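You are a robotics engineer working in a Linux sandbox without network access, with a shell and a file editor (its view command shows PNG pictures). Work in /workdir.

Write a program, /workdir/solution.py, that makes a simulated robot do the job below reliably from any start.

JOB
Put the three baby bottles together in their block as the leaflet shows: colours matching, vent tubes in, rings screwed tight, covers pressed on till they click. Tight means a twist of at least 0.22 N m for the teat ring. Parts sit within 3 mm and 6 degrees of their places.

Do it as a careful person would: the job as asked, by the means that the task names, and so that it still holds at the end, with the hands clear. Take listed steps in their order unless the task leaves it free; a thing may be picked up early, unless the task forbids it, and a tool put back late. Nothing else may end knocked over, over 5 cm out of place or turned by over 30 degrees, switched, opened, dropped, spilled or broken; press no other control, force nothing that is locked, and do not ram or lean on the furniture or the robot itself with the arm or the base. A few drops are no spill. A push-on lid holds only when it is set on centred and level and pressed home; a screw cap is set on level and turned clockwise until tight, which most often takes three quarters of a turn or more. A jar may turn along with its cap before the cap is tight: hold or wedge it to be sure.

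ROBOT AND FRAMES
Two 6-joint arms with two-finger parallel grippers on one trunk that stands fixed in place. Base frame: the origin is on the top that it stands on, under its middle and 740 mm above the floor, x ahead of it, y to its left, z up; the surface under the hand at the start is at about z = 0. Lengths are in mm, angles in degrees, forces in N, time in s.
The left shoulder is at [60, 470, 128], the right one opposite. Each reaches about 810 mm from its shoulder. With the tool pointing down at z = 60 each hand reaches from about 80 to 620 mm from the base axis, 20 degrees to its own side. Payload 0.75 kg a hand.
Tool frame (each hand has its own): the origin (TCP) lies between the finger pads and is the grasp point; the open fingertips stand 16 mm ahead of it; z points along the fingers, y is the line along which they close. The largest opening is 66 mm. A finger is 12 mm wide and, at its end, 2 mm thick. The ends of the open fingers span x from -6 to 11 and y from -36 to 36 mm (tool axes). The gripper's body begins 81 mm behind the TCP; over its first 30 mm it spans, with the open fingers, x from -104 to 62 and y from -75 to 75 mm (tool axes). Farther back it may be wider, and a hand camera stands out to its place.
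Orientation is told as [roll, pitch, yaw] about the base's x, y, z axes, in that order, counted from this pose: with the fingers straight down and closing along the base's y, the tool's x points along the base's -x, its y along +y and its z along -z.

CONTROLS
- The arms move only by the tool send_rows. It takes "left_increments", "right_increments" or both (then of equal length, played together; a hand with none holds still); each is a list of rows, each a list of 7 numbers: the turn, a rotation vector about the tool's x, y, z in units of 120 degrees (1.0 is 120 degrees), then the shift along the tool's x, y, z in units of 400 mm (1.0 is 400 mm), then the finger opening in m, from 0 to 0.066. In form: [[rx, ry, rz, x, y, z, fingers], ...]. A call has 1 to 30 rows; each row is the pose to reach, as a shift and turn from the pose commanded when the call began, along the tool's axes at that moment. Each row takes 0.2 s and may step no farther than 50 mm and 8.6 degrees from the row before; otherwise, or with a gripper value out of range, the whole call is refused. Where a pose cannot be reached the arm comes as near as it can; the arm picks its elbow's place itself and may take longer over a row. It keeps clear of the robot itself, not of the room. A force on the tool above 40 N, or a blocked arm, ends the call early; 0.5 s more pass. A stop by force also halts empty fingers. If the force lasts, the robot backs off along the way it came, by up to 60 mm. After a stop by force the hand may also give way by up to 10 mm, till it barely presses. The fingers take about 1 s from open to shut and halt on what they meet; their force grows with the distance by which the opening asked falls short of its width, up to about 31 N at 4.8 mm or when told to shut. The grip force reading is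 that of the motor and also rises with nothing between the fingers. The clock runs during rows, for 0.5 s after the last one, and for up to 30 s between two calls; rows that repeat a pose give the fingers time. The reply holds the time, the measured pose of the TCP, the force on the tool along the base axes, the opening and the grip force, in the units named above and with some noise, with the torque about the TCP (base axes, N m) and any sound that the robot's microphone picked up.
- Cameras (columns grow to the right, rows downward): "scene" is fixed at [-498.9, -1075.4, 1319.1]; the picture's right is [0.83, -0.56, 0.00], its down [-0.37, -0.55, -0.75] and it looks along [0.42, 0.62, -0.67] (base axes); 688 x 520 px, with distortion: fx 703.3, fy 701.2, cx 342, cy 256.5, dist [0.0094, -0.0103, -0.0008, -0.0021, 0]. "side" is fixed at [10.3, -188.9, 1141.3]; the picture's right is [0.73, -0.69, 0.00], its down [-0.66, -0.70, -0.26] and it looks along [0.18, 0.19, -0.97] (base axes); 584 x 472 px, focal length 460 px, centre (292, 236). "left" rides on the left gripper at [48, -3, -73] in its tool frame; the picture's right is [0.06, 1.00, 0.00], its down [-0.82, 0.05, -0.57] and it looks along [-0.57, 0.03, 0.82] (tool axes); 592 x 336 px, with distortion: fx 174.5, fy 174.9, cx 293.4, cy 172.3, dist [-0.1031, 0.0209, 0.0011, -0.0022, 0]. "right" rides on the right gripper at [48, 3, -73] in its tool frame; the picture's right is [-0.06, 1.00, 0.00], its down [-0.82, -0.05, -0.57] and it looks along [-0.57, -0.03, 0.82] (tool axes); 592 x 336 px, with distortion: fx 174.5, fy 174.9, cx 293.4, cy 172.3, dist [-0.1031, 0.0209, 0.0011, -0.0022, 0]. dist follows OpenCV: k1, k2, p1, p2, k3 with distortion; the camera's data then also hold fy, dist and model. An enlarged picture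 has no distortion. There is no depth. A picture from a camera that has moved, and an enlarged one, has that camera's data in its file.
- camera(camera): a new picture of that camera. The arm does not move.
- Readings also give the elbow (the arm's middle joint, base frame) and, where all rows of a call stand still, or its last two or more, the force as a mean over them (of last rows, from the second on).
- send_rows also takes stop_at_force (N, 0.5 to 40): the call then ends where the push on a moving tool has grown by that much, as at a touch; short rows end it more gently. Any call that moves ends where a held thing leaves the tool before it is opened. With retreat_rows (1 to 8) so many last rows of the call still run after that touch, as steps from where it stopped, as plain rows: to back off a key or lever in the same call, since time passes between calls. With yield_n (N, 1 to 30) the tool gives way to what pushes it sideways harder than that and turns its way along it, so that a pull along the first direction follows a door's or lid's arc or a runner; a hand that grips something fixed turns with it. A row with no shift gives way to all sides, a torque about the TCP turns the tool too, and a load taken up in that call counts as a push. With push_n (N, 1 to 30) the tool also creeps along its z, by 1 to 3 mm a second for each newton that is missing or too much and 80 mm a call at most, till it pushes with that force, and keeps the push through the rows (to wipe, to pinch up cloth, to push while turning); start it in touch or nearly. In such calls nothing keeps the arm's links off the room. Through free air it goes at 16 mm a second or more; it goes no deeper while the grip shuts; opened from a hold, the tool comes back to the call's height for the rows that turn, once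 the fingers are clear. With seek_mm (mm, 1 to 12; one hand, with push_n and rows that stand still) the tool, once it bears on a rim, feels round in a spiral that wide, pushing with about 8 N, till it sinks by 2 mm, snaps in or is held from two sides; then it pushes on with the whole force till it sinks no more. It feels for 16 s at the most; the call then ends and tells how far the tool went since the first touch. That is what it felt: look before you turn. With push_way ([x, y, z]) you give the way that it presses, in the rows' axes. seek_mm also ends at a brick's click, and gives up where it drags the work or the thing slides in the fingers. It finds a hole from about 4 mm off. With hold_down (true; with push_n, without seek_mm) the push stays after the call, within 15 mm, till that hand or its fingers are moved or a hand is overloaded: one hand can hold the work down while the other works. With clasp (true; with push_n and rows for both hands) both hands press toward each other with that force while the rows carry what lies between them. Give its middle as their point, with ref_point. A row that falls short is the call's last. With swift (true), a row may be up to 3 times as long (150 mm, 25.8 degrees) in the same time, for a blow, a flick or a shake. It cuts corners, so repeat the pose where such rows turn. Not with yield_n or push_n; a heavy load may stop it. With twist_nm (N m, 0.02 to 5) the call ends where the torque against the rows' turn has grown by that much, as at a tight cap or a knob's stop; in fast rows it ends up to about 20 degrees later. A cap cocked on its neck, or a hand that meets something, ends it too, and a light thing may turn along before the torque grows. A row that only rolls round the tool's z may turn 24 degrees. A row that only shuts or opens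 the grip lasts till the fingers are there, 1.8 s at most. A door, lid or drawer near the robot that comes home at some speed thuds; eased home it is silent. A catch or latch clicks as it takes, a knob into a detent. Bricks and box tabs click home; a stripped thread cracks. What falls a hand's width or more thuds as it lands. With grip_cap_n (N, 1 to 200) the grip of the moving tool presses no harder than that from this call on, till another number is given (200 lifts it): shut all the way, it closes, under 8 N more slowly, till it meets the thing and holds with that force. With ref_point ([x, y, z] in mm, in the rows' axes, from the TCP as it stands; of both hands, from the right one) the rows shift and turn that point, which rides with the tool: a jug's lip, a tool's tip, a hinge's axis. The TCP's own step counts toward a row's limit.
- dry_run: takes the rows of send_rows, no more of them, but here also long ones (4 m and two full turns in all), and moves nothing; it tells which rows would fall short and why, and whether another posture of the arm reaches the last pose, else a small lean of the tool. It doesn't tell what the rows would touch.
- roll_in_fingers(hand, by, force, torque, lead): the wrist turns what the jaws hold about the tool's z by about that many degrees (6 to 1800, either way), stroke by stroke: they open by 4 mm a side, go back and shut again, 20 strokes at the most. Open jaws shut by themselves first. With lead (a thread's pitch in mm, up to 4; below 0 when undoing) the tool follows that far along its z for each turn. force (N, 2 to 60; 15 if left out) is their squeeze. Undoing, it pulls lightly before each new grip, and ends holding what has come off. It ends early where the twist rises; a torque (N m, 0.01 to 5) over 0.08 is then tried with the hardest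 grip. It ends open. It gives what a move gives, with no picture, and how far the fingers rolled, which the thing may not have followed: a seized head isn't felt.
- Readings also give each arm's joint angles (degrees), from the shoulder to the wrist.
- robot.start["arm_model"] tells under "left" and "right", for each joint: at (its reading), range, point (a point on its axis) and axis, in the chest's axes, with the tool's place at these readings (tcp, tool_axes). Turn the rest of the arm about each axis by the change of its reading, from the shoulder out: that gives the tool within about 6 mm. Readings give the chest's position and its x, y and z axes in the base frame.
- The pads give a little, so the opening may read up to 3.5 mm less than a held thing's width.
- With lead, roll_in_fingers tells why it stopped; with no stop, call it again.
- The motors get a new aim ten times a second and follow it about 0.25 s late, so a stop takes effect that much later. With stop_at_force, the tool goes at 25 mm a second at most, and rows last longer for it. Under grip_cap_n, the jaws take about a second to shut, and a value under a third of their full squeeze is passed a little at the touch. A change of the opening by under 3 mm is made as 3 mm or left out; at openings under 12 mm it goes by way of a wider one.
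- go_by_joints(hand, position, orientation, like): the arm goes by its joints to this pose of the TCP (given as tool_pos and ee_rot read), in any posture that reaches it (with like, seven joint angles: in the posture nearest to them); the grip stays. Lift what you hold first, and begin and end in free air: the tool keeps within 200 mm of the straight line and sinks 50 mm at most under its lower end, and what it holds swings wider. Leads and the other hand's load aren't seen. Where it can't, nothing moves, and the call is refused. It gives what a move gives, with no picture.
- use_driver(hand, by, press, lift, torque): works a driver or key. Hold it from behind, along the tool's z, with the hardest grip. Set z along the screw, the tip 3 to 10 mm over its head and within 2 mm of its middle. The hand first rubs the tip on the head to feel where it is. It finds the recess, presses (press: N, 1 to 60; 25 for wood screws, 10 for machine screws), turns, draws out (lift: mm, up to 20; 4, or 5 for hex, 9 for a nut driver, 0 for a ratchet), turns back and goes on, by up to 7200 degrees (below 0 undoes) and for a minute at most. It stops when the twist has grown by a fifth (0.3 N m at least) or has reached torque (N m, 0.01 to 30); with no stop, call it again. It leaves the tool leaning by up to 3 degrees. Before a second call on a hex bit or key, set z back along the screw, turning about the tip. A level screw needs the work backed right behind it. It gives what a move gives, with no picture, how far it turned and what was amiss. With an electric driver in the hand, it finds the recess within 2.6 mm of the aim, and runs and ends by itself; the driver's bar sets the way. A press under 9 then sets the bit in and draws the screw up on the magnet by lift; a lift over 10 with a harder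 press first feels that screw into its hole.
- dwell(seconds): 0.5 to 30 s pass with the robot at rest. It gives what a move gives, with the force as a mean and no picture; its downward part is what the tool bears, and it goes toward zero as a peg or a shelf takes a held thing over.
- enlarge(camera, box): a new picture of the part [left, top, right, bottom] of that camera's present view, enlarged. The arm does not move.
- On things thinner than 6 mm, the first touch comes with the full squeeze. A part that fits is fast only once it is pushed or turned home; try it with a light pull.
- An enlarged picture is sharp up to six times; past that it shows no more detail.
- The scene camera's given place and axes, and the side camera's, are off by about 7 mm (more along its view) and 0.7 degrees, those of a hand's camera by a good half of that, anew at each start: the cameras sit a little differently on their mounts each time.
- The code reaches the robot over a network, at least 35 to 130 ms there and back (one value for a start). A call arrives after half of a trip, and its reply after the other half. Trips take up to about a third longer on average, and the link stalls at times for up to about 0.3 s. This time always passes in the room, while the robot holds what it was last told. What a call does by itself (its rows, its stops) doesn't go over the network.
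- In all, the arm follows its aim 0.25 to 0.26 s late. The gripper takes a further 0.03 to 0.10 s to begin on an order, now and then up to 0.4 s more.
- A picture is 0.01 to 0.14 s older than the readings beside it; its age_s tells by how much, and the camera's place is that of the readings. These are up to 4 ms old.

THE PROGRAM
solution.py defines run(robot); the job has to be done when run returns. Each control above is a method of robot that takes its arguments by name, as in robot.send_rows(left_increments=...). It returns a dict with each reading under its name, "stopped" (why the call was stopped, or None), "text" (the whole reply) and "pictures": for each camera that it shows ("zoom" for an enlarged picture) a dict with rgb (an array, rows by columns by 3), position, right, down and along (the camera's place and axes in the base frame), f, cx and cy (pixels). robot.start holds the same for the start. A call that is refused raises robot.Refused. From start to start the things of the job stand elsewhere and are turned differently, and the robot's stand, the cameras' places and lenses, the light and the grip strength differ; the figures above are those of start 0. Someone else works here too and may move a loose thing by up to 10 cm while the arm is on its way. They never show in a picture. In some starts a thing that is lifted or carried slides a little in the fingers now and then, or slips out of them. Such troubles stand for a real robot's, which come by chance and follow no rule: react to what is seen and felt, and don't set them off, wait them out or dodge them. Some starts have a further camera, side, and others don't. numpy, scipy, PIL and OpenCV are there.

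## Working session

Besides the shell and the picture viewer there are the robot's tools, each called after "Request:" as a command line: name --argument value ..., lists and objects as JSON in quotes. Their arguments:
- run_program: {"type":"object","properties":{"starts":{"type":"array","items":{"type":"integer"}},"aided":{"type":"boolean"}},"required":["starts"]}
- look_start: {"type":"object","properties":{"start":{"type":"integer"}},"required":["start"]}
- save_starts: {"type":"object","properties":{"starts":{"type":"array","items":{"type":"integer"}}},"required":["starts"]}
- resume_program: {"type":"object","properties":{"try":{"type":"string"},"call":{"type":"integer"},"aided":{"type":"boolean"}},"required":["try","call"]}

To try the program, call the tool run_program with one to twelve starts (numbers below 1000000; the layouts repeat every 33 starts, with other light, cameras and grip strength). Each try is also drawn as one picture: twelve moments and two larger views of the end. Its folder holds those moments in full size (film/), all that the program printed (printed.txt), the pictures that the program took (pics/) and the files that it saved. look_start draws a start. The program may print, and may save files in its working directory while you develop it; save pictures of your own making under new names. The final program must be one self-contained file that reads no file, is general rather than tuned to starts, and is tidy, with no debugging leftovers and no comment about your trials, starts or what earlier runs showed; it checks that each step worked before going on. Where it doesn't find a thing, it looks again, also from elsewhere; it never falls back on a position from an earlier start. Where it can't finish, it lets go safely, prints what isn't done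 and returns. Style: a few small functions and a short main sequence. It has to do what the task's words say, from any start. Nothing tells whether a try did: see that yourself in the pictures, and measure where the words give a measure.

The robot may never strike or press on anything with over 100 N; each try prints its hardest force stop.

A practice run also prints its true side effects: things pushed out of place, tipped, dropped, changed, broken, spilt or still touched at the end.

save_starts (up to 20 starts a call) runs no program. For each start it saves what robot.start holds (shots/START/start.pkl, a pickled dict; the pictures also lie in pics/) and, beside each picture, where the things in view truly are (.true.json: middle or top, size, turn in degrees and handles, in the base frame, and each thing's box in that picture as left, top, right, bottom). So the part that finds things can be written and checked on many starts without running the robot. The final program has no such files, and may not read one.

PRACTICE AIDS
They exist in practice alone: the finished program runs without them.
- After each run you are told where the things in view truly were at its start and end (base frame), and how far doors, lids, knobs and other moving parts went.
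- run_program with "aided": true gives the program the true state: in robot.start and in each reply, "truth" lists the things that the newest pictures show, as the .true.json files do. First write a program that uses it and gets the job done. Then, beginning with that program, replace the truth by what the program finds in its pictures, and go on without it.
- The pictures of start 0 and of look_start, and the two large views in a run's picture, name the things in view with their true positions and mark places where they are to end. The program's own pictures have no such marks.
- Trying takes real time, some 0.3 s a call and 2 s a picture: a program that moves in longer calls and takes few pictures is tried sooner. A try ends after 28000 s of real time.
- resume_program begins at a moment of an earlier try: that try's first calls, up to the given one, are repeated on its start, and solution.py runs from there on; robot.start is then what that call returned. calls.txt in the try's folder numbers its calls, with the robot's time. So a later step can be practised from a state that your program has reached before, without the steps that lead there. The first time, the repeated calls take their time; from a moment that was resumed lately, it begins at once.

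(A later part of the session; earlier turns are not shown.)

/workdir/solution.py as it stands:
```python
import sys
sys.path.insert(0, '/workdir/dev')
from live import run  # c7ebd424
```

```bash
cd /workdir; cat src/10_geom.py src/40_plan.py
```

```text
"""Put three vented baby bottles together in their block.

Lengths are in mm and angles in degrees. A pose is a 4 x 4 matrix. The hand cameras feed one Kalman
filter that holds the poses of all parts together with the errors of both arms.
"""
import contextlib
import functools
import itertools

import cv2
import numpy as np

DEG = np.pi / 180


# ---------------------------------------------------------------- geometry

def pose(shift=(0, 0, 0), turn=(0, 0, 0)):
    """The pose with this origin and this rotation vector."""
    T = np.eye(4)
    T[:3, :3], T[:3, 3] = cv2.Rodrigues(np.multiply(turn, DEG))[0], shift
    return T


def spin(axis, angle):
    """Turns about the x, y or z axis (0, 1, 2), for one angle or an array of them."""
    angle = np.multiply(angle, DEG)
    T = np.zeros(angle.shape + (4, 4))
    i, j = (axis + 1) % 3, (axis + 2) % 3
    T[..., axis, axis] = T[..., 3, 3] = 1
    T[..., i, i] = T[..., j, j] = np.cos(angle)
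    T[..., j, i], T[..., i, j] = np.sin(angle), -np.sin(angle)
    return T


def inv(T):
    return np.linalg.inv(T)


def norm(v):
    return np.sqrt(np.einsum('...i,...i', v, v))


def unit(v):
    return v / np.maximum(norm(v), 1e-9)[..., None]


def carry(T, points):
    """These points, given in the frame T (or in each of an array of frames), in the outer frame."""
    shift = T[:3, 3] if T.ndim == 2 else T[..., None, :3, 3]
    return np.asarray(points, float) @ np.swapaxes(T[..., :3, :3], -1, -2) + shift


def shifted(T, shift):
    """T, or an array of poses, moved by this shift or array of shifts."""
    moves = np.zeros(np.shape(shift)[:-1] + (4, 4))
    moves[..., :3, 3] = shift
    return T + moves


def rotvec(T):
    return cv2.Rodrigues(np.ascontiguousarray(T[:3, :3]))[0].ravel() / DEG


def nudged(T, step):
    """T shifted by step[:3] and turned about its own origin by step[3:], along the outer axes."""
    moved = pose(turn=step[3:]) @ T
    moved[:3, 3] = T[:3, 3] + step[:3]
    return moved


def step_between(A, B):
    return np.r_[B[:3, 3] - A[:3, 3], rotvec(B[:3, :3] @ A[:3, :3].T)]


def lever(point):
    """Takes a small motion about the base origin to the same motion about this point."""
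    x, y, z = np.multiply(point, DEG)
    M = np.eye(6)
    M[:3, 3:] = [[0, z, -y], [-z, 0, x], [y, -x, 0]]
    return M


def aligned(T, axis):
    """T turned about its origin, the shortest way, till its z lies along the axis."""
    across = np.cross(T[:3, 2], axis)
    angle = np.arctan2(norm(across), T[:3, 2] @ axis) / DEG
    return nudged(T, np.r_[0, 0, 0, unit(across) * angle])


def like(T, goal):
    """T moved to the goal's origin and turned, the shortest way, onto the goal's z axis."""
    return shifted(aligned(T, goal[:3, 2]), goal[:3, 3] - T[:3, 3])


def tilt(T):
    return np.arccos(np.clip(T[2, 2], -1, 1)) / DEG


def circle(radius, z, count=48, x=0):
    a = np.linspace(0, 2 * np.pi, count, endpoint=False)
    return np.c_[x + radius * np.cos(a), radius * np.sin(a), np.full(count, z)]


# ---------------------------------------------------------------- kinematics

UP = np.array([0., 0, 1])
DOWN = np.diag([-1., 1, -1, 1])
UPPER_ARM, FOREARM, HAND = (59.55, 0, 300), 300, 199.7
LINKS = [(np.eye(4), 2), (np.eye(4), 1), (pose(UPPER_ARM, (0, -90, 0)), 1),
         (pose((FOREARM, 0, 0)), 0), (np.eye(4), 1), (np.eye(4), 0)]
TOOL = spin(1, -90) @ DOWN @ pose((0, 0, HAND))


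def frames(q):
    """The frames of the six joints and of the tool, seen from the shoulder."""
    T, chain = np.eye(4), []
    for i, (link, axis) in enumerate(LINKS):
        T = T @ link @ spin(axis, q[..., i])
        chain.append(T)
    return chain + [T @ TOOL]


def joints_for(T):
    """The joint angles for tool poses seen from the shoulder; NaN where they are out of reach."""
    x, y, z = np.moveaxis(T[..., :3, 3] - HAND * T[..., :3, 2], -1, 0)
    upper, crook = norm(UPPER_ARM), np.arctan2(UPPER_ARM[0], UPPER_ARM[2])
    cos = (x * x + y * y + z * z - upper ** 2 - FOREARM ** 2) / (2 * upper * FOREARM)
    bend = np.arccos(np.where(np.abs(cos) < 1, cos, np.nan))
    lean = np.arctan2(np.hypot(x, y), z) - np.arctan2(FOREARM * np.sin(bend), upper + FOREARM * cos)
    q = np.array([np.arctan2(y, x), lean - crook, bend + crook]) / DEG
    M = spin(1, 90 - q[1] - q[2]) @ spin(2, -q[0]) @ T @ inv(TOOL)
    wrist = np.array([np.arctan2(M[..., 1, 0], -M[..., 2, 0]), np.arccos(np.clip(M[..., 0, 0], -1, 1)),
                      np.arctan2(M[..., 0, 1], M[..., 0, 2])]) / DEG
    return np.moveaxis(np.concatenate([q, wrist]), 0, -1)


def joint_axes(q):
    """A point on each joint's axis and its direction, seen from the shoulder."""
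    chain = frames(q)
    return (np.array([T[:3, 3] for T in chain[:6]]),
            np.array([T[:3, axis] for T, (_, axis) in zip(chain, LINKS)]))


def gravity_load(q):
    """How strongly the hand's weight turns each joint."""
    points, axes = joint_axes(q)
    return (np.cross(carry(frames(q)[6], (0, 0, -130)) - points, -UP) * axes).sum(1) / 300


# ---------------------------------------------------------------- Kalman filter

class Belief:
    """The joint uncertainty of all estimated poses."""
    SIZE = 162

    def __init__(self):
        self.cov, self.nodes, self.used = np.zeros((self.SIZE, self.SIZE)), [], 0

    def enter(self, node, count):
        self.nodes.append(node)
        self.used += count
        return np.arange(self.used - count, self.used)

    def forget(self, slot, sigma, keep=0.0):
        """Lets these unknowns drift toward the given spread; with keep=0 they start afresh."""
        self.cov[slot] *= keep
        self.cov[:, slot] *= keep
        self.cov[slot, slot] += np.square(sigma) * (1 - keep ** 2)

    def loosen(self, slot, sigma):
        self.cov[slot, slot] += np.square(sigma)

    def spread(self, node, viewer=None):
        """The covariance of a node's pose, as seen from the viewer or else from the base."""
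        rows = node.rows(viewer)
        return rows @ self.cov @ rows.T

    def surprise(self, node, viewer, seen, root):
        """By how many standard deviations a sighting differs from what is believed."""
        rows, miss = root @ node.rows(viewer), root @ step_between(node.pose(), viewer.pose() @ seen)
        return np.sqrt(miss @ inv(rows @ self.cov @ rows.T + np.eye(6)) @ miss)

    def observe(self, node, viewer, seen, root):
        """Takes in that the viewer saw the node at the pose `seen`; root' root is the information."""
        total = np.zeros(self.SIZE)
        for _ in range(3):
            rows = root @ node.rows(viewer)
            miss = root @ step_between(node.pose(), viewer.pose() @ seen) + rows @ total
            shared = self.cov @ rows.T
            gain = shared @ inv(rows @ shared + np.eye(6))
            step = gain @ miss - total
            total += step
            for each in self.nodes:
                each.nudge(step[each.slot])
        self.cov -= gain @ shared.T
        self.cov = (self.cov + self.cov.T) / 2


class Node:
    """An estimated pose that rides on a parent node, or on the base if it has none."""

    def __init__(self, belief, parent, local, sigma):
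        self.belief, self.slot = belief, belief.enter(self, len(sigma))
        self.attach(parent, local, sigma)

    def attach(self, parent, local, sigma):
        self.parent, self.local = parent, local
        self.belief.forget(self.slot, sigma)

    def outer(self):
        return self.parent.pose() if self.parent else np.eye(4)

    def pose(self):
        return self.outer() @ self.local

    def place(self):
        return self.pose()[:3, 3]

    def nudge(self, step):
        self.local = nudged(self.local, step)

    def own_motions(self):
        return lever(-self.place()) @ np.kron(np.eye(2), self.outer()[:3, :3])

    def motions(self):
        """How each unknown moves this node, about the base origin."""
        J = self.parent.motions() if self.parent else np.zeros((6, Belief.SIZE))
        J[:, self.slot] = self.own_motions()
        return J

    def rows(self, viewer):
        return lever(self.place()) @ (self.motions() - (viewer.motions() if viewer else 0))


class Thing(Node):
    """Something that the cameras look for.

    Its credit grows with each sighting; at 0 its place is unknown. Its play is how a bump can move it.
    A part belongs on a seat, which is a pose in the frame of its holder.
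    """

    def __init__(self, belief, kind, colour, parent=None, sigma=np.zeros(6)):
        super().__init__(belief, parent, np.eye(4), sigma)
        self.kind, self.colour = kind, colour
        self.credit, self.seen_from, self.play = 0, np.zeros(3), np.zeros(6)
        self.shown, self.seen, self.handled, self.fitted = 0, False, False, False
        self.holder, self.seat, self.turned = None, None, 0

    def known(self):
        return self.credit > 0 and (not isinstance(self.parent, Thing) or self.parent.known())

    def rides_on(self, other):
        return isinstance(self.parent, Thing) and (self.parent is other or self.parent.rides_on(other))


class Linkage(Node):
    """An arm's joints, each with an unknown offset and an unknown sag under its load."""

    def __init__(self, belief, shoulder):
        super().__init__(belief, shoulder, np.eye(4), [.8, .8, .8, 1.8, 1.8, 2, 0, .4, .6, .5, .5, 0])
        self.errors = np.zeros(12)

    def read(self, q, tool):
        self.q, self.load = q, gravity_load(q)
        self.rest = inv(frames(q)[6]) @ tool
        self.nudge(0)

    def error(self, load):
        return self.errors[:6] + self.errors[6:] * load

    def nudge(self, step):
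        self.errors += step
        self.true_q = self.q + self.error(self.load)
        self.local = frames(self.true_q)[6] @ self.rest

    def own_motions(self):
        points, axes = joint_axes(self.true_q)
        points, axes = carry(self.outer(), points), axes @ self.outer()[:3, :3].T
        J = np.c_[np.cross(points, axes) * DEG, axes].T
        return np.c_[J, J * self.load]


# ---------------------------------------------------------------- keeping clear

# Round bodies, as cylinders: radius, bottom, top.
BODIES = dict(bottle=[(27, 0, 95), (19, 95, 112)], tube=[(4, 0, 70), (18, 70.5, 73), (7, 73, 85)],
              ring=[(25, 0, 12), (22, 12, 18), (15, 18, 33), (6, 33, 50)], cover=[(25, 0, 49)],
              mast=[(48, 0, 45), (34, 45, 800)], shoulder=[(100, -128, -119), (60, -119, 40)])
# Balls that fill the hand: x, y, z in the tool frame and the radius. A finger's y counts from its pad.
FINGER_BALLS = np.array([(.5, 1.5, 13, 3), (6, 1.5, 13, 3), (-1.5, 3.5, 3, 5), (6.5, 3.5, 3, 5), (-4, 6, -10, 8),
                         (6, 6, -10, 8), (-10, 11, -30, 14), (9, 11, -30, 14), (-14, 8, -58, 18), (9, 8, -58, 18)])
HAND_BALLS = np.array([(0, 0, -190, 42), (0, 0, -140, 40), (0, 0, -96, 32), (-50, 0, -105, 24), (50, 0, -82, 18),
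                       (0, 52, -96, 28), (0, -52, -96, 28), (-92, 0, -110, 35)])
# Balls in the tool frame, mirrored in y, out of which the controller keeps the middle of the arm's foot.
KEEP_OUT, FOOT = np.array([(8, 33, 7, 126), (0, 35, -78, 166), (-140, 14, -120, 120)]), (0, 0, -96)
LOWEST, HIGHEST = np.array([(-150, -95, 18, -125, 14, -170), (150, 67, 160, 125, 121, 170)])
CLUTTER_X, CLUTTER_Z = 635, 165


def distance(kind, T, points):
    """How far these points lie outside a thing of this kind at this pose."""
    local = lambda frame: frame[:3, :3].T @ (points - frame[:3, 3]).T
    beyond = [np.abs(local(T @ box @ pose(z / 2 * UP))) - [[x], [y], [z / 2]] for box, x, y, z in BOXES.get(kind, [])]
    if kind in BODIES:
        x, y, z = local(T)
        off_axis = np.sqrt(x * x + y * y)
        beyond = [np.array([off_axis - radius, np.maximum(low - z, z - top)]) for radius, low, top in BODIES[kind]]
    return np.min([norm(np.maximum(d, 0).T) + np.minimum(d.max(0), 0) for d in beyond], 0)


@functools.cache
def extent(kind):
    """The corners of boxes that enclose a thing."""
    boxes = BOXES.get(kind) or [(pose(low * UP), radius, radius, top - low) for radius, low, top in BODIES[kind]]
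    return np.vstack([carry(box, corners(*size)) for box, *size in boxes])


def surface(kind):
    """Points spread over a round part."""
    return np.vstack([circle(radius, z, 8 if radius > 10 else 2) for radius, low, top in BODIES[kind]
                      for z in np.linspace(low, top, int(top - low) // 24 + 2)])


def room_for(points, obstacles, horizon=70):
    """How far each point is from the nearest obstacle. What may stand at the far edge only counts a little."""
    flat = points.reshape(-1, 3)
    x, y, z = flat.T.copy()
    far = np.maximum(CLUTTER_X - x, z - CLUTTER_Z)
    room = np.maximum(far, 6 + far / 25)
    for kind, T in obstacles:
        box = carry(T, extent(kind))
        low, high = box.min(0) - horizon, box.max(0) + horizon
        near = np.flatnonzero((x > low[0]) & (x < high[0]) & (y > low[1]) & (y < high[1]) & (z < high[2]))
        if len(near):
            room[near] = np.minimum(room[near], distance(kind, T, flat[near]))
    return room.reshape(points.shape[:-1])


def clearance(arm, q, obstacles, opening, load=None):
    """For an array of joint angles: the arm's least distance to anything, and its least height."""
    chain = [arm.shoulder.local @ T for T in frames(q + arm.linkage.error(arm.linkage.load))]
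    finger = FINGER_BALLS + (0, opening / 2, 0, 0)
    balls = np.vstack([HAND_BALLS, finger, finger * (1, -1, 1, 1)])
    if load:
        balls = np.vstack([balls, np.pad(carry(load.local, surface(load.kind)), ((0, 0), (0, 1)))])
    hand = carry(chain[6], balls[:, :3])
    links = np.concatenate([carry(chain[1], [(0, 0, z) for z in (120, 180, 240, 300)]),
                            carry(chain[2], [(x, 0, 0) for x in (0, 50, 100, 150, 200)])], -2)
    points, radii = np.concatenate([hand, links], -2), np.r_[balls[:, 3], np.full(9, 36)]
    own = norm(hand[..., 4:8, None, :] - links[..., None, :, :]) - balls[4:8, 3:] - 20
    kept = [norm(carry(frames(q)[6], KEEP_OUT[:, :3] * (1, y, 1)) - FOOT) - KEEP_OUT[:, 3] + 5 for y in (1, -1)]
    room = [(room_for(points, obstacles) - radii).min(-1), own.min((-1, -2)), np.min(kept, (0, -1))]
    return np.min(room, 0), (points[..., 2] - radii).min(-1)


def strain(q):
    """How awkward these joint angles are; infinite beyond the joints' ranges."""
    cost = ((q[..., 3] / 70) ** 2 + (q[..., 5] / 200) ** 2 + (np.maximum(42 - q[..., 2], 0) / 14) ** 2
            + (np.maximum(40 - q[..., 4], 0) / 16) ** 2)
    return np.where(((q > LOWEST) & (q < HIGHEST)).all(-1), cost, np.inf)


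def crowding(room, wanted=14):
    """What it costs to have only this much room; infinite at a touch."""
    return np.where(room > 1, 8 * (np.maximum(wanted - room, 0) / wanted) ** 2, np.inf)


def sweep_cost(arm, tools, obstacles, opening):
    """The cost of each sequence (first axis) of tool poses."""
    q = arm.joints(tools)
    cost = strain(q).max(0) + np.where(np.abs(np.diff(q, axis=0)).sum(0).max(-1) < 90, 0, np.inf)
    for barred in arm.barred:
        cost[(np.abs(q - barred).max(-1) < 12).any(0)] = np.inf
    fine = np.isfinite(cost)
    if fine.any():
        room, height = clearance(arm, q[:, fine], obstacles, opening)
        cost[fine] += crowding(room.min(0)) + crowding(height.min(0) + .5, 3)
    return cost


def route(arm, goal, obstacles, ceiling):
    """Joint angles on the way to a tool pose: up, across above the ceiling, and down."""
    def stops(T):
        inward = unit((arm.origin - T)[:3, 3] * (1, 1, 0))
        moves = [dz * UP + dr * inward for dz in (0, 45, 90, 140, 200, 270) for dr in (0, 50, 130, -60) if dz or not dr]
        q = arm.joints(shifted(T, moves))
        return q[np.isfinite(strain(q))]

    def leg(start, end, over):
        q = np.linspace(*np.broadcast_arrays(start, end), 14 if over else 7)
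        room, height = clearance(arm, q, obstacles, arm.gap, arm.held)
        travel = np.diff(frames(q)[6][..., :3, 3], axis=0)
        low = np.maximum(ceiling - height, 0).mean(0) * np.maximum(norm(travel[..., :2]).sum(0) - 25, 0)
        tight = (np.maximum(25 - room, 0) ** 2).mean(0) + 300 * np.maximum(2 - room, 0).max(0)
        return norm(travel).sum(0) + 3 * tight + low / 4 + 300 * np.maximum(-height, 0).max(0), room.min(0)

    end = arm.joints(goal)
    if not np.isfinite(end).all():
        raise Trouble('a pose is out of reach')
    ups, downs = np.vstack([arm.q, stops(arm.tool.pose())]), np.vstack([end, stops(goal)])
    costs = leg(arm.q, ups, False)[0][:, None] + leg(downs, end, False)[0]
    across, room = leg(ups[:, None], downs, True)
    i, j = np.unravel_index(np.argmin(costs + across), costs.shape)
    if room[i, j] < min(0, leg(arm.q, arm.q, False)[1] - 2):
        raise Trouble('there is no free way')
    return [ups[i], downs[j], end]


# ---------------------------------------------------------------- choosing grasps and vantage points

TURNS = spin(2, np.arange(0, 360, 10))
PINCH, FINGERTIP, HOVER = np.array([2.5, 0, 10]), 15.9, 60


def vantage(arm, point, heading, height, obstacles):
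    """The cost and pose of a tool that points at a spot from this height, best from near this heading."""
    lean = np.array([0, 12, 24, 36, 48])
    back = shifted(np.eye(4), -np.outer(height / np.cos(lean * DEG), UP))
    tools = pose(point) @ spin(2, heading) @ TURNS @ (spin(1, -lean) @ DOWN @ back)[:, None]
    off = np.abs((np.arange(0, 360, 10) + 180) % 360 - 180)
    cost = sweep_cost(arm, np.array([tools, shifted(tools, -15 * UP)]), obstacles, OPEN)
    cost += (off / 25) ** 2 + ((lean[:, None] - 18) / 18) ** 2
    best = np.unravel_index(np.argmin(cost), cost.shape)
    return cost[best], tools[best]


def grip(tips, lean, pinch=PINCH):
    """The tool's pose in a part's frame, leaning by this much, with its fingertips at this height of the part."""
    height = tips + (FINGERTIP - pinch[2]) * np.cos(lean * DEG) + 5 * abs(np.sin(lean * DEG)) * (abs(lean) < 70)
    return pose(height * UP) @ spin(1, lean) @ DOWN @ pose(np.negative(pinch))


def visits(arm, T, grips, lift, opening, obstacles):
    """Costs and tool poses for every grip and every turn about a part at T.

    The empty hand comes and goes along its fingers, the full hand by the shift `lift`.
    """
    upward = T[2, :2]
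    tools = T @ spin(2, np.arctan2(upward[1], upward[0]) / DEG) @ TURNS @ grips[:, None]
    sweep = [shifted(tools, -back * tools[..., :3, 2]) for back in (HOVER, HOVER / 2, 12)]
    sweep += [shifted(tools, part * lift) for part in (0, .5, 1)]
    askew = 12 * tools[..., 2, 1] ** 2 + (np.arccos(np.clip(-tools[..., 2, 2], -1, 1)) / DEG / 35) ** 2
    blind = (np.maximum(grips[:, 2:3, 0] - .34, 0) / .33) ** 2
    return sweep_cost(arm, np.array(sweep), obstacles, opening) + askew + blind, tools


def way_out(kind, T, obstacles):
    """The steepest direction in which a loose part can be taken away."""
    ways = unit(np.vstack([UP, circle(1, 1, 12), circle(1, .25, 12)]))
    swept = carry(T, surface(kind)) + ways[:, None, None] * np.arange(10, 80, 7)[:, None, None]
    return ways[np.argmax(np.minimum(room_for(swept, obstacles).min((1, 2)), 4) + 2 * ways[:, 2])]


def free_spots(obstacles, count):
    """Roomy places on the table before the robot, well apart."""
    spots = np.mgrid[110:460:20, -360:361:20, 25:26].reshape(3, -1).T.astype(float)
    room = np.minimum(room_for(spots, obstacles, 90), 90)
    merit = np.where(room > 50, room - np.abs(spots[:, 1]) / 6, -np.inf)
    for _ in range(count):
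        if np.isfinite(merit.max()):
            spot = spots[np.argmax(merit)]
            merit[norm(spots - spot) < 70] = -np.inf
            yield spot * (1, 1, 0)
```

```bash
cd /workdir; cat src/20_vision.py; cat dev/dbg.py; cat mk.sh build.sh
```

```text
# ---------------------------------------------------------------- what the parts look like

POCKETS = (-95, 0, 95)

# Colour classes: hue, its tolerance, least saturation.
HUES = dict(green=(112, 35, .25), purple=(275, 35, .22), orange=(22, 16, .45), wood=(27, 16, .42),
            blue=(205, 25, .18), cream=(40, 22, .12))
COLOURS = ('green', 'orange', 'purple')

# Things made of boxes: the pose of each box's underside, its half length, half width and height.
BOXES = dict(block=[(pose(), 145, 45, 30)], leaflet=[(pose(turn=(-27, 0, 0)), 210, 2, 297)],
             stand=[(pose(), 100, 35, 5), (pose((0, 0, 79)), 100, 20, 5),
                    (pose((98, 0, 0)), 2, 20, 80), (pose((-98, 0, 0)), 2, 20, 80)])
# Round parts, as (radius, height) profiles: pieces whose silhouettes show, each with the colour inside.
SILHOUETTES = dict(
    bottle=[('own', [(27.2, 30), (27.2, 78)])],
    tube=[('own', [(3.8, 1), (3.8, 70)]), ('own', [(17.7, 70.5), (17.7, 73.2)]),
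          ('own', [(6.7, 73), (6.7, 83.7), (5.7, 84.7)])],
    ring=[('own', [(24.7, 0), (24.7, 12)]), ('own', [(21.8, 12), (21.8, 18)]),
          ('cream', [(5, 46.7), (6, 49), (3, 52.7)])],
    cover=[('own', [(23.9, 0), (24.1, 28), (20.9, 39.8), (11.4, 48.1), (2, 48.5)])])
# Circles that show as edges: colour outside, radius, height.
RIMS = dict(bottle=[('own', 27.2, 78), ('any', 18.5, 112), ('any', 15.7, 112)], ring=[('own', 16.6, 18)])
# Opaque cylinders: radius, bottom, top.
OPAQUE = dict(bottle=[(27, 30, 78)], tube=[(4, 0, 70), (18, 70.5, 73), (7, 73, 85)],
              ring=[(24.5, 0, 12), (21.7, 12, 18), (16.5, 18, 26), (13, 26, 33), (8, 33, 39), (5, 39, 52)],
              cover=[(24, 0, 32), (19.5, 32, 42), (10, 42, 47.5)])
HAZY = dict(OPAQUE, bottle=[(31, 0, 30), (28, 30, 95), (18.5, 95, 112)])
# One finger in the tool frame, y counted from its pad: edges with their outward side, and its shadow.
FINGER_EDGES = [((8.1, 1.9, 15.9), (14.2, 14.7, -14), (1, .3, .3), 14),
                ((8.1, -.1, 15.9), (-1.7, -.1, 15.9), (0, -1, .3), 4),
                ((-1.7, -.1, 15.9), (-23.45, 5.9, -45), (-.3, -1, 0), 16)]
FINGER_SHADOW = [(9, 1.5, 17), (15.5, 14, -14), (17.5, 15, -18), (17.5, 90, -18), (-20, 90, -60),
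                 (-38, 8, -70), (-23.45, 5, -45), (-1.7, -.7, 17), (9, -.7, 17)]


def corners(half_x, half_y, height):
    return np.array([(x, y, z) for x in (-half_x, half_x) for y in (-half_y, half_y) for z in (0, height)], float)


def silhouette(points, eye):
    along = unit(points.mean(0) - eye)
    right = unit(np.cross(along, (.1, .9, .3)))
    flat = (points - eye) @ np.array([right, np.cross(along, right)]).T / ((points - eye) @ along)[:, None]
    return points[cv2.convexHull(np.float32(flat * 1000), returnPoints=False)[:, 0]]


def along_loop(loop, eye, count):
    """Evenly spaced points on a closed line, and the directions that lead out of it as the eye sees it."""
    closed = np.vstack([loop, loop[:1]])
    way = np.r_[0, np.cumsum(norm(np.diff(closed, axis=0)))]
    at = (np.arange(count) + .5) / count * way[-1] + np.array([[0], [.3], [-.3]])
    points, ahead, behind = np.stack([np.interp(at, way, c, period=way[-1]) for c in closed.T], -1)
    out = unit(np.cross(ahead - behind, points - eye))
    return points, out * np.sign(((points - loop.mean(0)) * out).sum(1))[:, None]


def finger_outline(gap, eye):
    pieces = []
    for mirror in np.array([(1, 1, 1), (1, -1, 1)]):
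        for start, end, side, count in FINGER_EDGES:
            points = (np.linspace(start, end, count + 2)[1:-1] + (0, gap / 2, 0)) * mirror
            out = unit(np.cross(points[1] - points[0], points - eye))
            pieces.append(('finger', points, out * np.sign(out @ (side * mirror))[:, None]))
    return pieces


def outline(thing, eye):
    """The edges that a thing shows to an eye, in its own frame: (colour class, points, outward directions)."""
    if thing.kind == 'fingers':
        return finger_outline(thing.gap, eye)
    hulls = [('own', carry(T, corners(*size))) for T, *size in BOXES.get(thing.kind, [])[:2]]
    hulls += [(colour, np.vstack([circle(r, z) for r, z in profile]))
              for colour, profile in SILHOUETTES.get(thing.kind, [])]
    pieces = []
    for colour, hull in hulls:
        loop = silhouette(hull, eye)
        size = np.ptp(loop, axis=0).max()
        points, out = along_loop(loop, eye, 14 if size < 25 else 40 if size < 250 else 120)
        inside = blocks_view(thing.kind, np.eye(4), 2 * (points + 1.5 * out) - eye, eye, OPAQUE)
        pieces += [(colour, points[~inside], out[~inside]), ('faint', points[inside], out[inside])]
    for colour, radius, z in RIMS.get(thing.kind, []):
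        points, out = along_loop(circle(radius, z), eye, 24)
        pieces.append((colour, points, -out))
    if thing.kind == 'block':
        pieces += [('hole', *along_loop(circle(29, 30, x=x), eye, 24)) for x in POCKETS]
    if thing.kind == 'bottle':
        for i, (colour, points, out) in enumerate(pieces[:3]):
            side = (np.abs(points[:, 2] - 54) < 23) & (unit(eye - points)[:, 2] < .9)
            near = side | (points[:, :2] @ eye[:2] > 660 + 2 * norm(eye))
            pieces[i] = colour, points[near], out[near]
    return [(thing.colour if colour == 'own' else colour, points, out) for colour, points, out in pieces]


def blocks_view(kind, T, points, eye, solids=HAZY):
    """Which of these points a thing of this kind at this pose hides from the eye."""
    start, way = carry(inv(T), points), (eye - points) @ T[:3, :3] + 1e-9
    hidden = np.zeros(len(points), bool)
    for box, *size in BOXES.get(kind, []):
        low, high = corners(*size)[[0, -1]] + [[1], [-1]]
        a, b = ((end - carry(inv(box), start)) / (way @ box[:3, :3]) for end in (low, high))
        hidden |= np.maximum(np.minimum(a, b).max(1), 0) < np.minimum(np.maximum(a, b).min(1), 1)
    closest = -(start[:, :2] * way[:, :2]).sum(1) / (way[:, :2] ** 2).sum(1)
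    for radius, bottom, top in solids.get(kind, []):
        a, b = (bottom + .5 - start[:, 2]) / way[:, 2], (top - .5 - start[:, 2]) / way[:, 2]
        a, b = np.maximum(np.minimum(a, b), 0), np.minimum(np.maximum(a, b), 1)
        hidden |= (a < b) & (norm(start[:, :2] + np.clip(closest, a, b)[:, None] * way[:, :2]) < radius - 1)
    return hidden


# ---------------------------------------------------------------- pictures

def camera_pose(picture):
    u, _, v = np.linalg.svd(np.transpose([picture['right'], picture['down'], picture['along']]))
    T = pose(picture['position'])
    T[:3, :3] = u @ v
    return T


def white_balance(rgb):
    """The gains that make the commonest near-neutral colour grey."""
    pixels = rgb[::4, ::4].reshape(-1, 3) + 1.
    pixels = pixels[(pixels.mean(1) > 60) & (pixels.max(1) < 245)]
    cast, tint = np.zeros(2), np.log(pixels[:, [0, 2]] / pixels[:, [1]])
    for width in (.25, .15, .1, .06, .06):
        weight = np.exp(-(norm(tint - cast) / width) ** 2 / 2)
        cast = weight @ tint / max(weight.sum(), 1e-9)
    return np.float32(np.exp([-cast[0], 0, -cast[1]]))


def ramp(value, low, high):
    return np.clip((value - low) / (high - low), 0, 1)


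class View:
    """A picture, with the lens and the estimated pose of its camera."""

    def __init__(self, picture, camera, gains):
        self.camera, self.maps = camera, {}
        self.focal = np.array([picture['f'], picture.get('fy', picture['f'])])
        self.centre = np.array([picture['cx'], picture['cy']]) - .5
        self.dist = picture.get('dist', np.zeros(5))
        self.image = cv2.GaussianBlur(picture['rgb'] * gains, (0, 0), .7)
        self.hsv = cv2.split(cv2.cvtColor(self.image, cv2.COLOR_RGB2HSV))
        self.open = np.pad(np.ones(np.subtract(self.image.shape[:2], 8), np.float32), 4)
        self.update()

    def update(self):
        self.T = self.camera.pose()
        self.eye = self.T[:3, 3]

    def lens(self, flat):
        (x, y), (k1, k2, p1, p2, k3) = np.moveaxis(flat, -1, 0), self.dist
        r = x * x + y * y
        scale = 1 + r * (k1 + r * (k2 + r * k3))
        bent = x * scale + 2 * p1 * x * y + p2 * (r + 2 * x * x), y * scale + p1 * (r + 2 * y * y) + 2 * p2 * x * y
        return np.stack(bent, -1) * self.focal + self.centre

    def project(self, points):
        seen = (points - self.eye) @ self.T[:3, :3]
        return self.lens(seen[..., :2] / np.maximum(seen[..., 2:], norm(seen[..., :2])[..., None] / 3 + 1e-6))

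    def on_level(self, pixels, z):
        """The points at height z that these pixels show."""
        flat = np.zeros(np.shape(pixels))
        for _ in range(15):
            flat += (pixels - self.lens(flat)) / self.focal
        rays = np.c_[flat, np.ones(len(flat))] @ self.T[:3, :3].T
        return self.eye + rays * (z - self.eye[2]) / np.minimum(rays[:, 2:], -1e-3)

    def cover_fingers(self, tool, gap):
        shadow = np.add(FINGER_SHADOW, (0, gap / 2, 0))
        shadow = np.linspace(shadow, np.roll(shadow, -1, 0), 8, axis=1).reshape(-1, 3)
        for mirror in (1, -1):
            cv2.fillPoly(self.open, [np.int32(self.project(carry(tool, shadow * (1, mirror, 1))))], 0)
        self.open = cv2.erode(self.open, np.ones((5, 5)))

    def share(self, colour):
        """How far each pixel belongs to a colour class, from 0 to 1."""
        if colour not in self.maps:
            hue, saturation, value = self.hsv
            if colour == 'white':
                self.maps[colour] = ramp(saturation, .27, .19) * ramp(value, 30, 50)
            else:
                middle, width, least = HUES[colour]
                self.maps[colour] = (ramp(np.abs(hue - middle), 1.25 * width, .75 * width)
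                                     * ramp(saturation, .4 * least, 1.4 * least) * ramp(saturation * value, 6, 14))
        return self.maps[colour]

    def pale(self):
        """Which pixels are brighter than the table round them."""
        value = self.hsv[2]
        weight = self.open * self.share('white') + 1e-3
        blur = lambda a: cv2.blur(a, (int(self.focal[0] / 2),) * 2)
        return value > 1.06 * blur(value * weight) / blur(weight)


def sample(image, pixels):
    """The image's values at an array of pixels; 0 outside it."""
    flat = np.float32(pixels).reshape(-1, 2)
    grid = np.pad(flat, ((0, 512 - len(flat) % 512), (0, 0))).reshape(-1, 512, 2)
    values = cv2.remap(image, grid, None, cv2.INTER_LINEAR).reshape((-1,) + image.shape[2:])
    return values[:len(flat)].reshape(pixels.shape[:-1] + image.shape[2:])


# ---------------------------------------------------------------- fitting outlines to edges

SCATTER = np.random.default_rng(0).normal(size=(700, 6))


class Edges:
    """The visible outline of a thing at a trial pose, and the picture's edges across it."""

    def __init__(self, view, thing, T, others, reach):
        pieces = outline(thing, carry(inv(T), view.eye))
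        points, out = carry(T, np.vstack([p[1] for p in pieces])), np.vstack([p[2] for p in pieces]) @ T[:3, :3].T
        piece = np.repeat(np.arange(len(pieces)), [len(p[1]) for p in pieces])
        shown = ~blocks_view(thing.kind, T, points, view.eye, OPAQUE)
        whole = shown.sum()
        for kind, other in others:
            shown &= ~blocks_view(kind, other, points, view.eye)
        shown &= sample(view.open, view.project(points)) > .9
        points, out, self.piece = points[shown], out[shown], piece[shown]
        self.count, self.shown = len(points), len(points) / whole
        if self.count < 8:
            return
        self.pixels = view.project(points)
        slope = (view.project(points[:, None] + .1 * np.eye(3)) - self.pixels[:, None]) / .1
        tangent = unit(np.einsum('ni,nij->nj', np.cross(out, points - view.eye), slope))
        self.normal = tangent[:, ::-1] * (1, -1)
        self.normal *= np.sign(np.einsum('ni,nij,nj->n', out, slope, self.normal))[:, None]
        pull = np.einsum('nij,nj->ni', slope, self.normal)
        self.rows = np.c_[pull, np.cross(points - T[:3, 3], pull) * DEG]
        self.scale = np.median(norm(pull))
        self.reach = int(reach(self.rows))
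        self.scan(view, tangent, np.array([p[0] for p in pieces])[self.piece], thing.credit >= SURE)

    def scan(self, view, tangent, colours, familiar):
        """Scores every pixel on each normal as the edge that is looked for."""
        line = self.pixels[:, None] + np.arange(-self.reach - 3, self.reach + 4)[:, None] * self.normal[:, None]
        rgb = sum(sample(view.image, line + k * tangent[:, None]) for k in (-1, 0, 1)) / 3
        change = (rgb[:, 3:-1] - rgb[:, 1:-3]) / 2
        strength, brighter = norm(change) / 3 ** .5, change.mean(2)[:, 1:-1] > 0
        before, here, after = strength[:, :-2], strength[:, 1:-1], strength[:, 2:]
        inner, outer = (lambda a: (a[:, :-6] + a[:, 1:-5]) / 2), (lambda a: (a[:, 6:] + a[:, 5:-1]) / 2)
        self.counted = colours != 'faint'
        fits = np.ones(here.shape) * np.where(self.counted, 1, .5)[:, None]
        for colour in set(colours) - {'any', 'faint'}:
            k = colours == colour
            if colour == 'finger':
                dark, light = inner(rgb[k].max(2)), outer(rgb[k].max(2))
                fits[k] = brighter[k] * ramp(dark, 100, 80) * ramp((light + 5) / (dark + 5), 1.3, 2.3)
                continue
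            classes = ('wood', *COLOURS) if colour in ('wood', 'hole') else [colour]
            share = np.max([sample(view.share(each), line[k]) for each in classes], 0)
            drop = ramp(inner(share) - outer(share), .05, .3)
            beyond = {'hole': brighter[k] * outer(share), 'white': np.maximum(1 - (.15 if familiar else .6) * brighter[k], drop)}
            fits[k] = ramp(inner(share), .1, .4) * beyond.get(colour, np.maximum(drop, .3))
        self.offsets = np.arange(-self.reach, self.reach + 1) + (before - after) / np.minimum(
            2 * (before - 2 * here + after), -1e-6)
        self.score = fits * ((here >= after) & (here > before)) * ramp(np.sqrt(here), 1, 3.5) * (
            outer(rgb.max(2)) > 30)

    def search(self, spread):
        """The step, among many drawn from this spread, that brings the outline onto the most edges."""
        root, best = np.linalg.cholesky(spread), np.zeros(6)
        for width, blur in ((1.4, 3), (.5, 1.8), (.2, 1.1)):
            gaps = np.arange(self.score.shape[1])[:, None] - np.arange(self.score.shape[1])
            field = np.pad((self.score[:, None] * np.exp(-(gaps / blur) ** 2 / 2)).max(2), ((0, 0), (1, 1)))
            trials = best + width * SCATTER
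            at = np.clip(np.rint(trials @ (self.rows @ root).T).astype(int) + self.reach + 1, 0, field.shape[1] - 1)
            best = trials[np.argmax(field[np.arange(self.count), at].sum(1) - .3 * (trials ** 2).sum(1))]
        return root @ best

    def refine(self, step, prior, so_far):
        """Robust least squares from this step on; leaves the information and the share of edges met."""
        slack = .45 + .12 * self.scale
        bias = np.c_[np.eye(self.piece.max() + 1)[self.piece] * (.25 + .2 * self.scale),
                     self.normal * (.12 + .1 * self.scale)]
        rows, fitted = np.c_[self.rows, bias], np.r_[step, np.zeros(bias.shape[1])]
        stiff, start = np.eye(len(fitted)), np.r_[so_far, np.zeros(bias.shape[1])]
        stiff[:6, :6] = prior
        for width in slack * np.array([3, 2.2, 1.6, 1.6]):
            miss = self.offsets - (rows @ fitted)[:, None]
            vote = self.score * np.exp(-(miss / width) ** 2 / 2)
            pick = np.arange(self.count), vote.argmax(1)
            weight = np.sqrt(self.score[pick]) * np.exp(-(miss[pick] / width) ** 2 / 2)
            info = rows.T @ (rows * weight[:, None]) / slack ** 2
            pull = rows.T @ (weight * np.where(weight > 0, self.offsets[pick], 0)) / slack ** 2
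            fitted = np.linalg.solve(info + stiff, pull - stiff @ start)
        self.weight, self.left = weight, self.offsets[pick] - self.rows @ fitted[:6]
        shed = np.c_[np.eye(6), -info[:6, 6:] @ inv(info[6:, 6:] + stiff[6:, 6:])]
        self.info, self.pull = shed @ info[:, :6], shed @ pull
        return fitted[:6]


class Fit:
    """A thing's pose as one picture shows it, looked for within a spread round a guess."""

    def __init__(self, view, thing, guess, spread, others):
        spread = spread + np.diag([.2, .2, .2, .1, .1, .1]) ** 2
        wide = lambda rows: np.clip(3.5 * np.sqrt(((rows @ spread) * rows).sum(1).max()) + 3, 4, 30)
        self.guess, self.T, self.met, self.share = guess, guess, 0, 0
        for reach in (wide, lambda rows: 5, lambda rows: 4):
            self.edges = edges = Edges(view, thing, self.T, others, reach)
            self.shown = edges.shown
            if edges.count < 8:
                return
            step = edges.search(spread) if reach is wide else np.zeros(6)
            step = edges.refine(step, inv(spread), step_between(guess, self.T))
            before, self.T = self.T, nudged(self.T, step)
        self.met = edges.weight[edges.counted].sum()
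        self.share = self.met / max(edges.counted.sum(), 1)
        off = step_between(guess, self.T)
        self.stretch = np.sqrt(off @ inv(spread) @ off)
        values, vectors = np.linalg.eigh(edges.info)
        self.root = .6 * (vectors * np.sqrt(np.maximum(values, 0))).T
        weak = inv(spread) * .01
        self.seen = inv(view.T) @ nudged(before, np.linalg.solve(edges.info + weak, edges.pull + weak @ step))

    def worth(self, thing):
        """How much this fit can be trusted to tell where the camera is."""
        return (self.share - CONVINCING[thing.kind] + .15) * self.met * self.edges.scale if self.met else -99


# ================================================================ development harness
import time, traceback, pickle, os, sys
np.set_printoptions(precision=1, suppress=True, linewidth=220)
NAMES={'tube stand':'stand','bottle leaflet':'leaflet','bottle block':'block','vented bottle':'bottle','teat ring':'ring','teat cover':'cover','vent tube':'tube'}
MID=dict(stand=42,leaflet=0,block=15,bottle=56,ring=26.5,cover=24.5,tube=42.5)
class D: depth=0; n=0; clock=0; truth=[]; fits=[]; scene=None; log=None; step=0; rec=[]; quiet=False; t0=time.time(); troubles=[]; events=[]; inside=0
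def log(*a): print('#%d %.0fs'%(D.n,D.clock)+'  '*D.depth,*a,file=D.log,flush=True)
def name(x):
    if isinstance(x,Thing): return '%s%s'%(x.kind,x.colour[0].upper() if x.kind in('bottle','ring') else D.scene.parts(x.kind).index(x) if x.kind in('tube','cover') else '')
    if isinstance(x,Arm): return x.side
    if isinstance(x,np.ndarray): return str(x[:3,3])+'t%.0f'%tilt(x@DOWN if x[2,2]<0 else x) if x.shape==(4,4) else str(x) if x.size<7 else ''
    if isinstance(x,(int,float,str)): return str(x)
    if callable(x): return x.__name__
    return ''
class Wrap:
    def __init__(s,robot): s.robot=robot; s.start=robot.start; s.Refused=robot.Refused; D.truth=robot.start.get('truth',[])
    def __getstate__(s): return {}
    def __getattr__(s,nm):
        if nm.startswith('__') or nm=='robot': raise AttributeError
        def f(**k):
            if D.n>=CAP: raise SystemError('call cap')
            r=getattr(s.robot,nm)(**k); D.n+=1; D.clock=r.get('clock',D.clock); D.last=r
            D.rec.append((nm,k,{a:(b if a!='pictures' else {c:{e:g for e,g in d.items() if e!='rgb'} for c,d in b.items()}) for a,b in r.items()}))
            if r.get('truth'): D.truth=r['truth']
            if nm=='send_rows':
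                side='left' if 'left_increments' in k else 'right'
                extra=[l for l in r['text'].split('\n') if (not l.startswith(('clock','left','right','chest')) or 'out of reach' in l) and l.strip()]
                log('. %s%d p%s F%s Tz%.2f gap%.1f'%(side[0],len(k[side+'_increments']),np.array(r[side+'_tool_pos']),np.round(r[side+'_wrist_force']).astype(int),r[side+'_torque'][2],r[side+'_finger_gap']),{a:b for a,b in k.items() if 'incr' not in a} or '',' | '.join(extra)[:200])
            return r
        return f
def truth_list(truth):
    out=[]
    for t in truth:
        if t['name'] not in NAMES: continue
        k=NAMES[t['name']]; c=np.array(t['centre'],float)
        if k=='leaflet': c=carry(pose(c*[1,1,0],(0,0,t['yaw'])),(0,-96.5,0))
        out.append((k,c,t))
    return out
def err(t):
    c=carry(t.pose(),(0,0,MID[t.kind])); L=[u for u in truth_list(D.truth) if u[0]==t.kind]
    if not L: return ''
    u=min(L,key=lambda u:norm(u[1]-c)); return ' e%s t%.0f/%d'%(np.round(c-u[1]).astype(int),tilt(t.pose()),u[2]['tilt'])
def overlay(view,fits,k=1.5):
    im=np.clip(view.image[:,:,::-1],0,255)*(.6+.4*view.open[:,:,None]); im=cv2.resize(im.astype(np.uint8),None,fx=k,fy=k,interpolation=cv2.INTER_CUBIC)
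    for th,f in fits:
        if hasattr(f.edges,'weight'):
            for u,w in zip(f.edges.pixels,f.edges.weight): cv2.circle(im,tuple(np.int32(((u+.5)*k-.5)*16)),13,((0,255,255) if th.seen else (255,128,0)) if w>.4 else (0,0,255),-1,cv2.LINE_AA,4)
            if th.kind!='fingers': cv2.putText(im,'%s %.2f'%(name(th),f.share),tuple(np.int32(f.edges.pixels.max(0)*k)),0,.38,(255,255,0),1)
    cv2.putText(im,'#%d'%D.n,(4,16),0,.55,(255,255,255),2)
    return im
def traced(fn):
    @functools.wraps(fn)
    def g(*a,**k):
        log('>',fn.__name__,' '.join(filter(None,map(name,a)))); D.depth+=1
        try: r=fn(*a,**k)
        except Trouble as e:
            if not hasattr(e,'told'): e.told=True; log('!! TROUBLE',e); D.troubles.append('#%d %s'%(D.n,e))
            raise
        finally: D.depth-=1
        if isinstance(r,(bool,np.bool_)): log('<',r)
        return r
    return g
def patch():
    G=globals()
    for nm in TRACE:
        if '.' in nm: c,m=nm.split('.'); hasattr(G[c],m) and setattr(G[c],m,traced(getattr(G[c],m)))
        elif nm in G: G[nm]=traced(G[nm])
    fit0,accept0,look0,trim0,insist0,init0=Scene.fit,Scene.accept,Scene.look,Arm.home_in,insist,Scene.__init__
    def init(s,*a): D.scene=s; init0(s,*a)
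    def fit(s,view,thing,*a,**k): f=fit0(s,view,thing,*a,**k); D.fits[thing]=f; return f
    def accept(s,view,thing,f): D.fits[thing]=f; accept0(s,view,thing,f)
    def look(s,arm,*a,**k):
        D.fits={}; before={t:t.credit for t in s.things}; v=look0(s,arm,*a,**k); cv2.imwrite('o%04d.jpg'%D.n,overlay(v,D.fits.items()),[1,88]); out=[]
        for t,f in D.fits.items():
            if t.kind=='fingers': continue
            near=norm((t.place()-carry(arm.tool.pose(),(0,0,20)))[:2])<45 or t is arm.held; changed=bool(before[t])!=bool(t.credit) or t.credit<before[t]
            if near or changed:
                L=inv(arm.tool.pose())@t.pose() if t is arm.held else t.local if t.parent else t.pose()
                out.append('%s%s%s %.2f v%.1f s%.1f %s%s%s'%('' if t.seen else '-',name(t),'(c%d>%d)'%(before[t],t.credit) if changed else '',f.share,f.shown,getattr(f,'stretch',0),L[:3,3],' ax%s'%(L[:2,2]/DEG) if t.parent else '',err(t)))
        log('look',arm.side[0],'; '.join(out)); return v
    def trim(s,T,point,*a):
        m0=s.miss(T,point); trim0(s,T,point,*a); log('home',m0,'->',s.miss(T,point))
    lower0=lower
    def low(arm,T,point,*a):
        f0=arm.follow
        def f(*b): f0(*b); log('   at',arm.miss(T,point))
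        arm.follow=f
        try: r=lower0(arm,T,point,*a)
        finally: del arm.follow
        log('LOWER',name(arm.held) if arm.held else 'tips',arm.miss(T,point)); return r
    G['lower']=low
    def ins(scene,step,*a):
        if D.step<SKIP: D.step+=1; return
        pickle.dump(scene,open('ck%d.pkl'%D.step,'wb')); log('=== step',D.step,step,'real %.0f'%(time.time()-D.t0)); D.step+=1
        if D.step>STOP: raise Trouble('stop')
        return insist0(scene,step,*a)
    def flags():
        S=D.scene; return [(t.handled,S.things.index(t.holder) if t.holder else None,t.seat,t.play,t.fitted,t in S.sought) for t in S.things]
    def event(cls,m):
        f0=getattr(cls,m)
        def f(s,*a):
            code=lambda x:('T',D.scene.things.index(x)) if isinstance(x,Thing) else ('A',D.scene.arms.index(x)) if isinstance(x,Arm) else ('L',len(x)) if m=='look' and isinstance(x,list) and isinstance(x[0],Thing) else ('V',x)
            top=not D.inside; D.inside+=1
            if top and hasattr(D.scene,'things'): D.events.append((D.n,m,[('A',D.scene.arms.index(s))] if cls is Arm else [code(x) for x in a],flags() if m=='look' else None))
            try: return f0(s,*a)
            finally: D.inside-=1
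        setattr(cls,m,f)
    Scene.fit,Scene.accept,Scene.look,Arm.home_in,G['insist'],Scene.__init__=fit,accept,look,trim,ins,init
    event(Arm,'take')
    for m in 'look lose doubt expect shake grasp release settle'.split(): event(Scene,m)
TRACE='sight check_load reach_for pick put let_go install stroke screw click_on recover inspect Scene.park Scene.travel Scene.lose fit_next withdraw'.split()
real_run=run; SKIP=0; STOP=99; CAP=1000; RESUME=None
def run(robot):
    D.log=open('log.txt','w'); patch(); w=Wrap(robot)
    if RESUME:
        class U(pickle.Unpickler):
            def find_class(s,m,n): return globals()[n] if n in globals() and not m.startswith('numpy') else super().find_class(m,n)
        S=D.scene=U(open(RESUME,'rb')).load(); S.robot=w
        for a in S.arms: a.robot=w
        Scene.__new__=lambda c,*a:S; Scene.__init__=lambda *a:None
    try: real_run(w)
    except Exception: log(traceback.format_exc()); print(traceback.format_exc()[-500:])
    finally:
        pickle.dump((robot.start,D.rec,D.events),open('rec.pkl','wb'))
        print('calls %d clock %.0f real %.0f steps %d troubles %d'%(D.n,D.clock,time.time()-D.t0,D.step,len(D.troubles)),'; '.join(D.troubles)[:300])
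#!/bin/bash
# mk.sh [python settings]  -> development solution.py
cd /workdir; ./build.sh; cat dev/core.py dev/dbg.py > dev/live.py; echo "$1" >> dev/live.py; python3 -m py_compile dev/live.py
printf "import sys\nsys.path.insert(0, '/workdir/dev')\nfrom live import run  # $(md5sum < dev/live.py | cut -c1-8)\n" > solution.py
#!/bin/bash
cd /workdir; cat src/[0-9]*.py > dev/core.py
```

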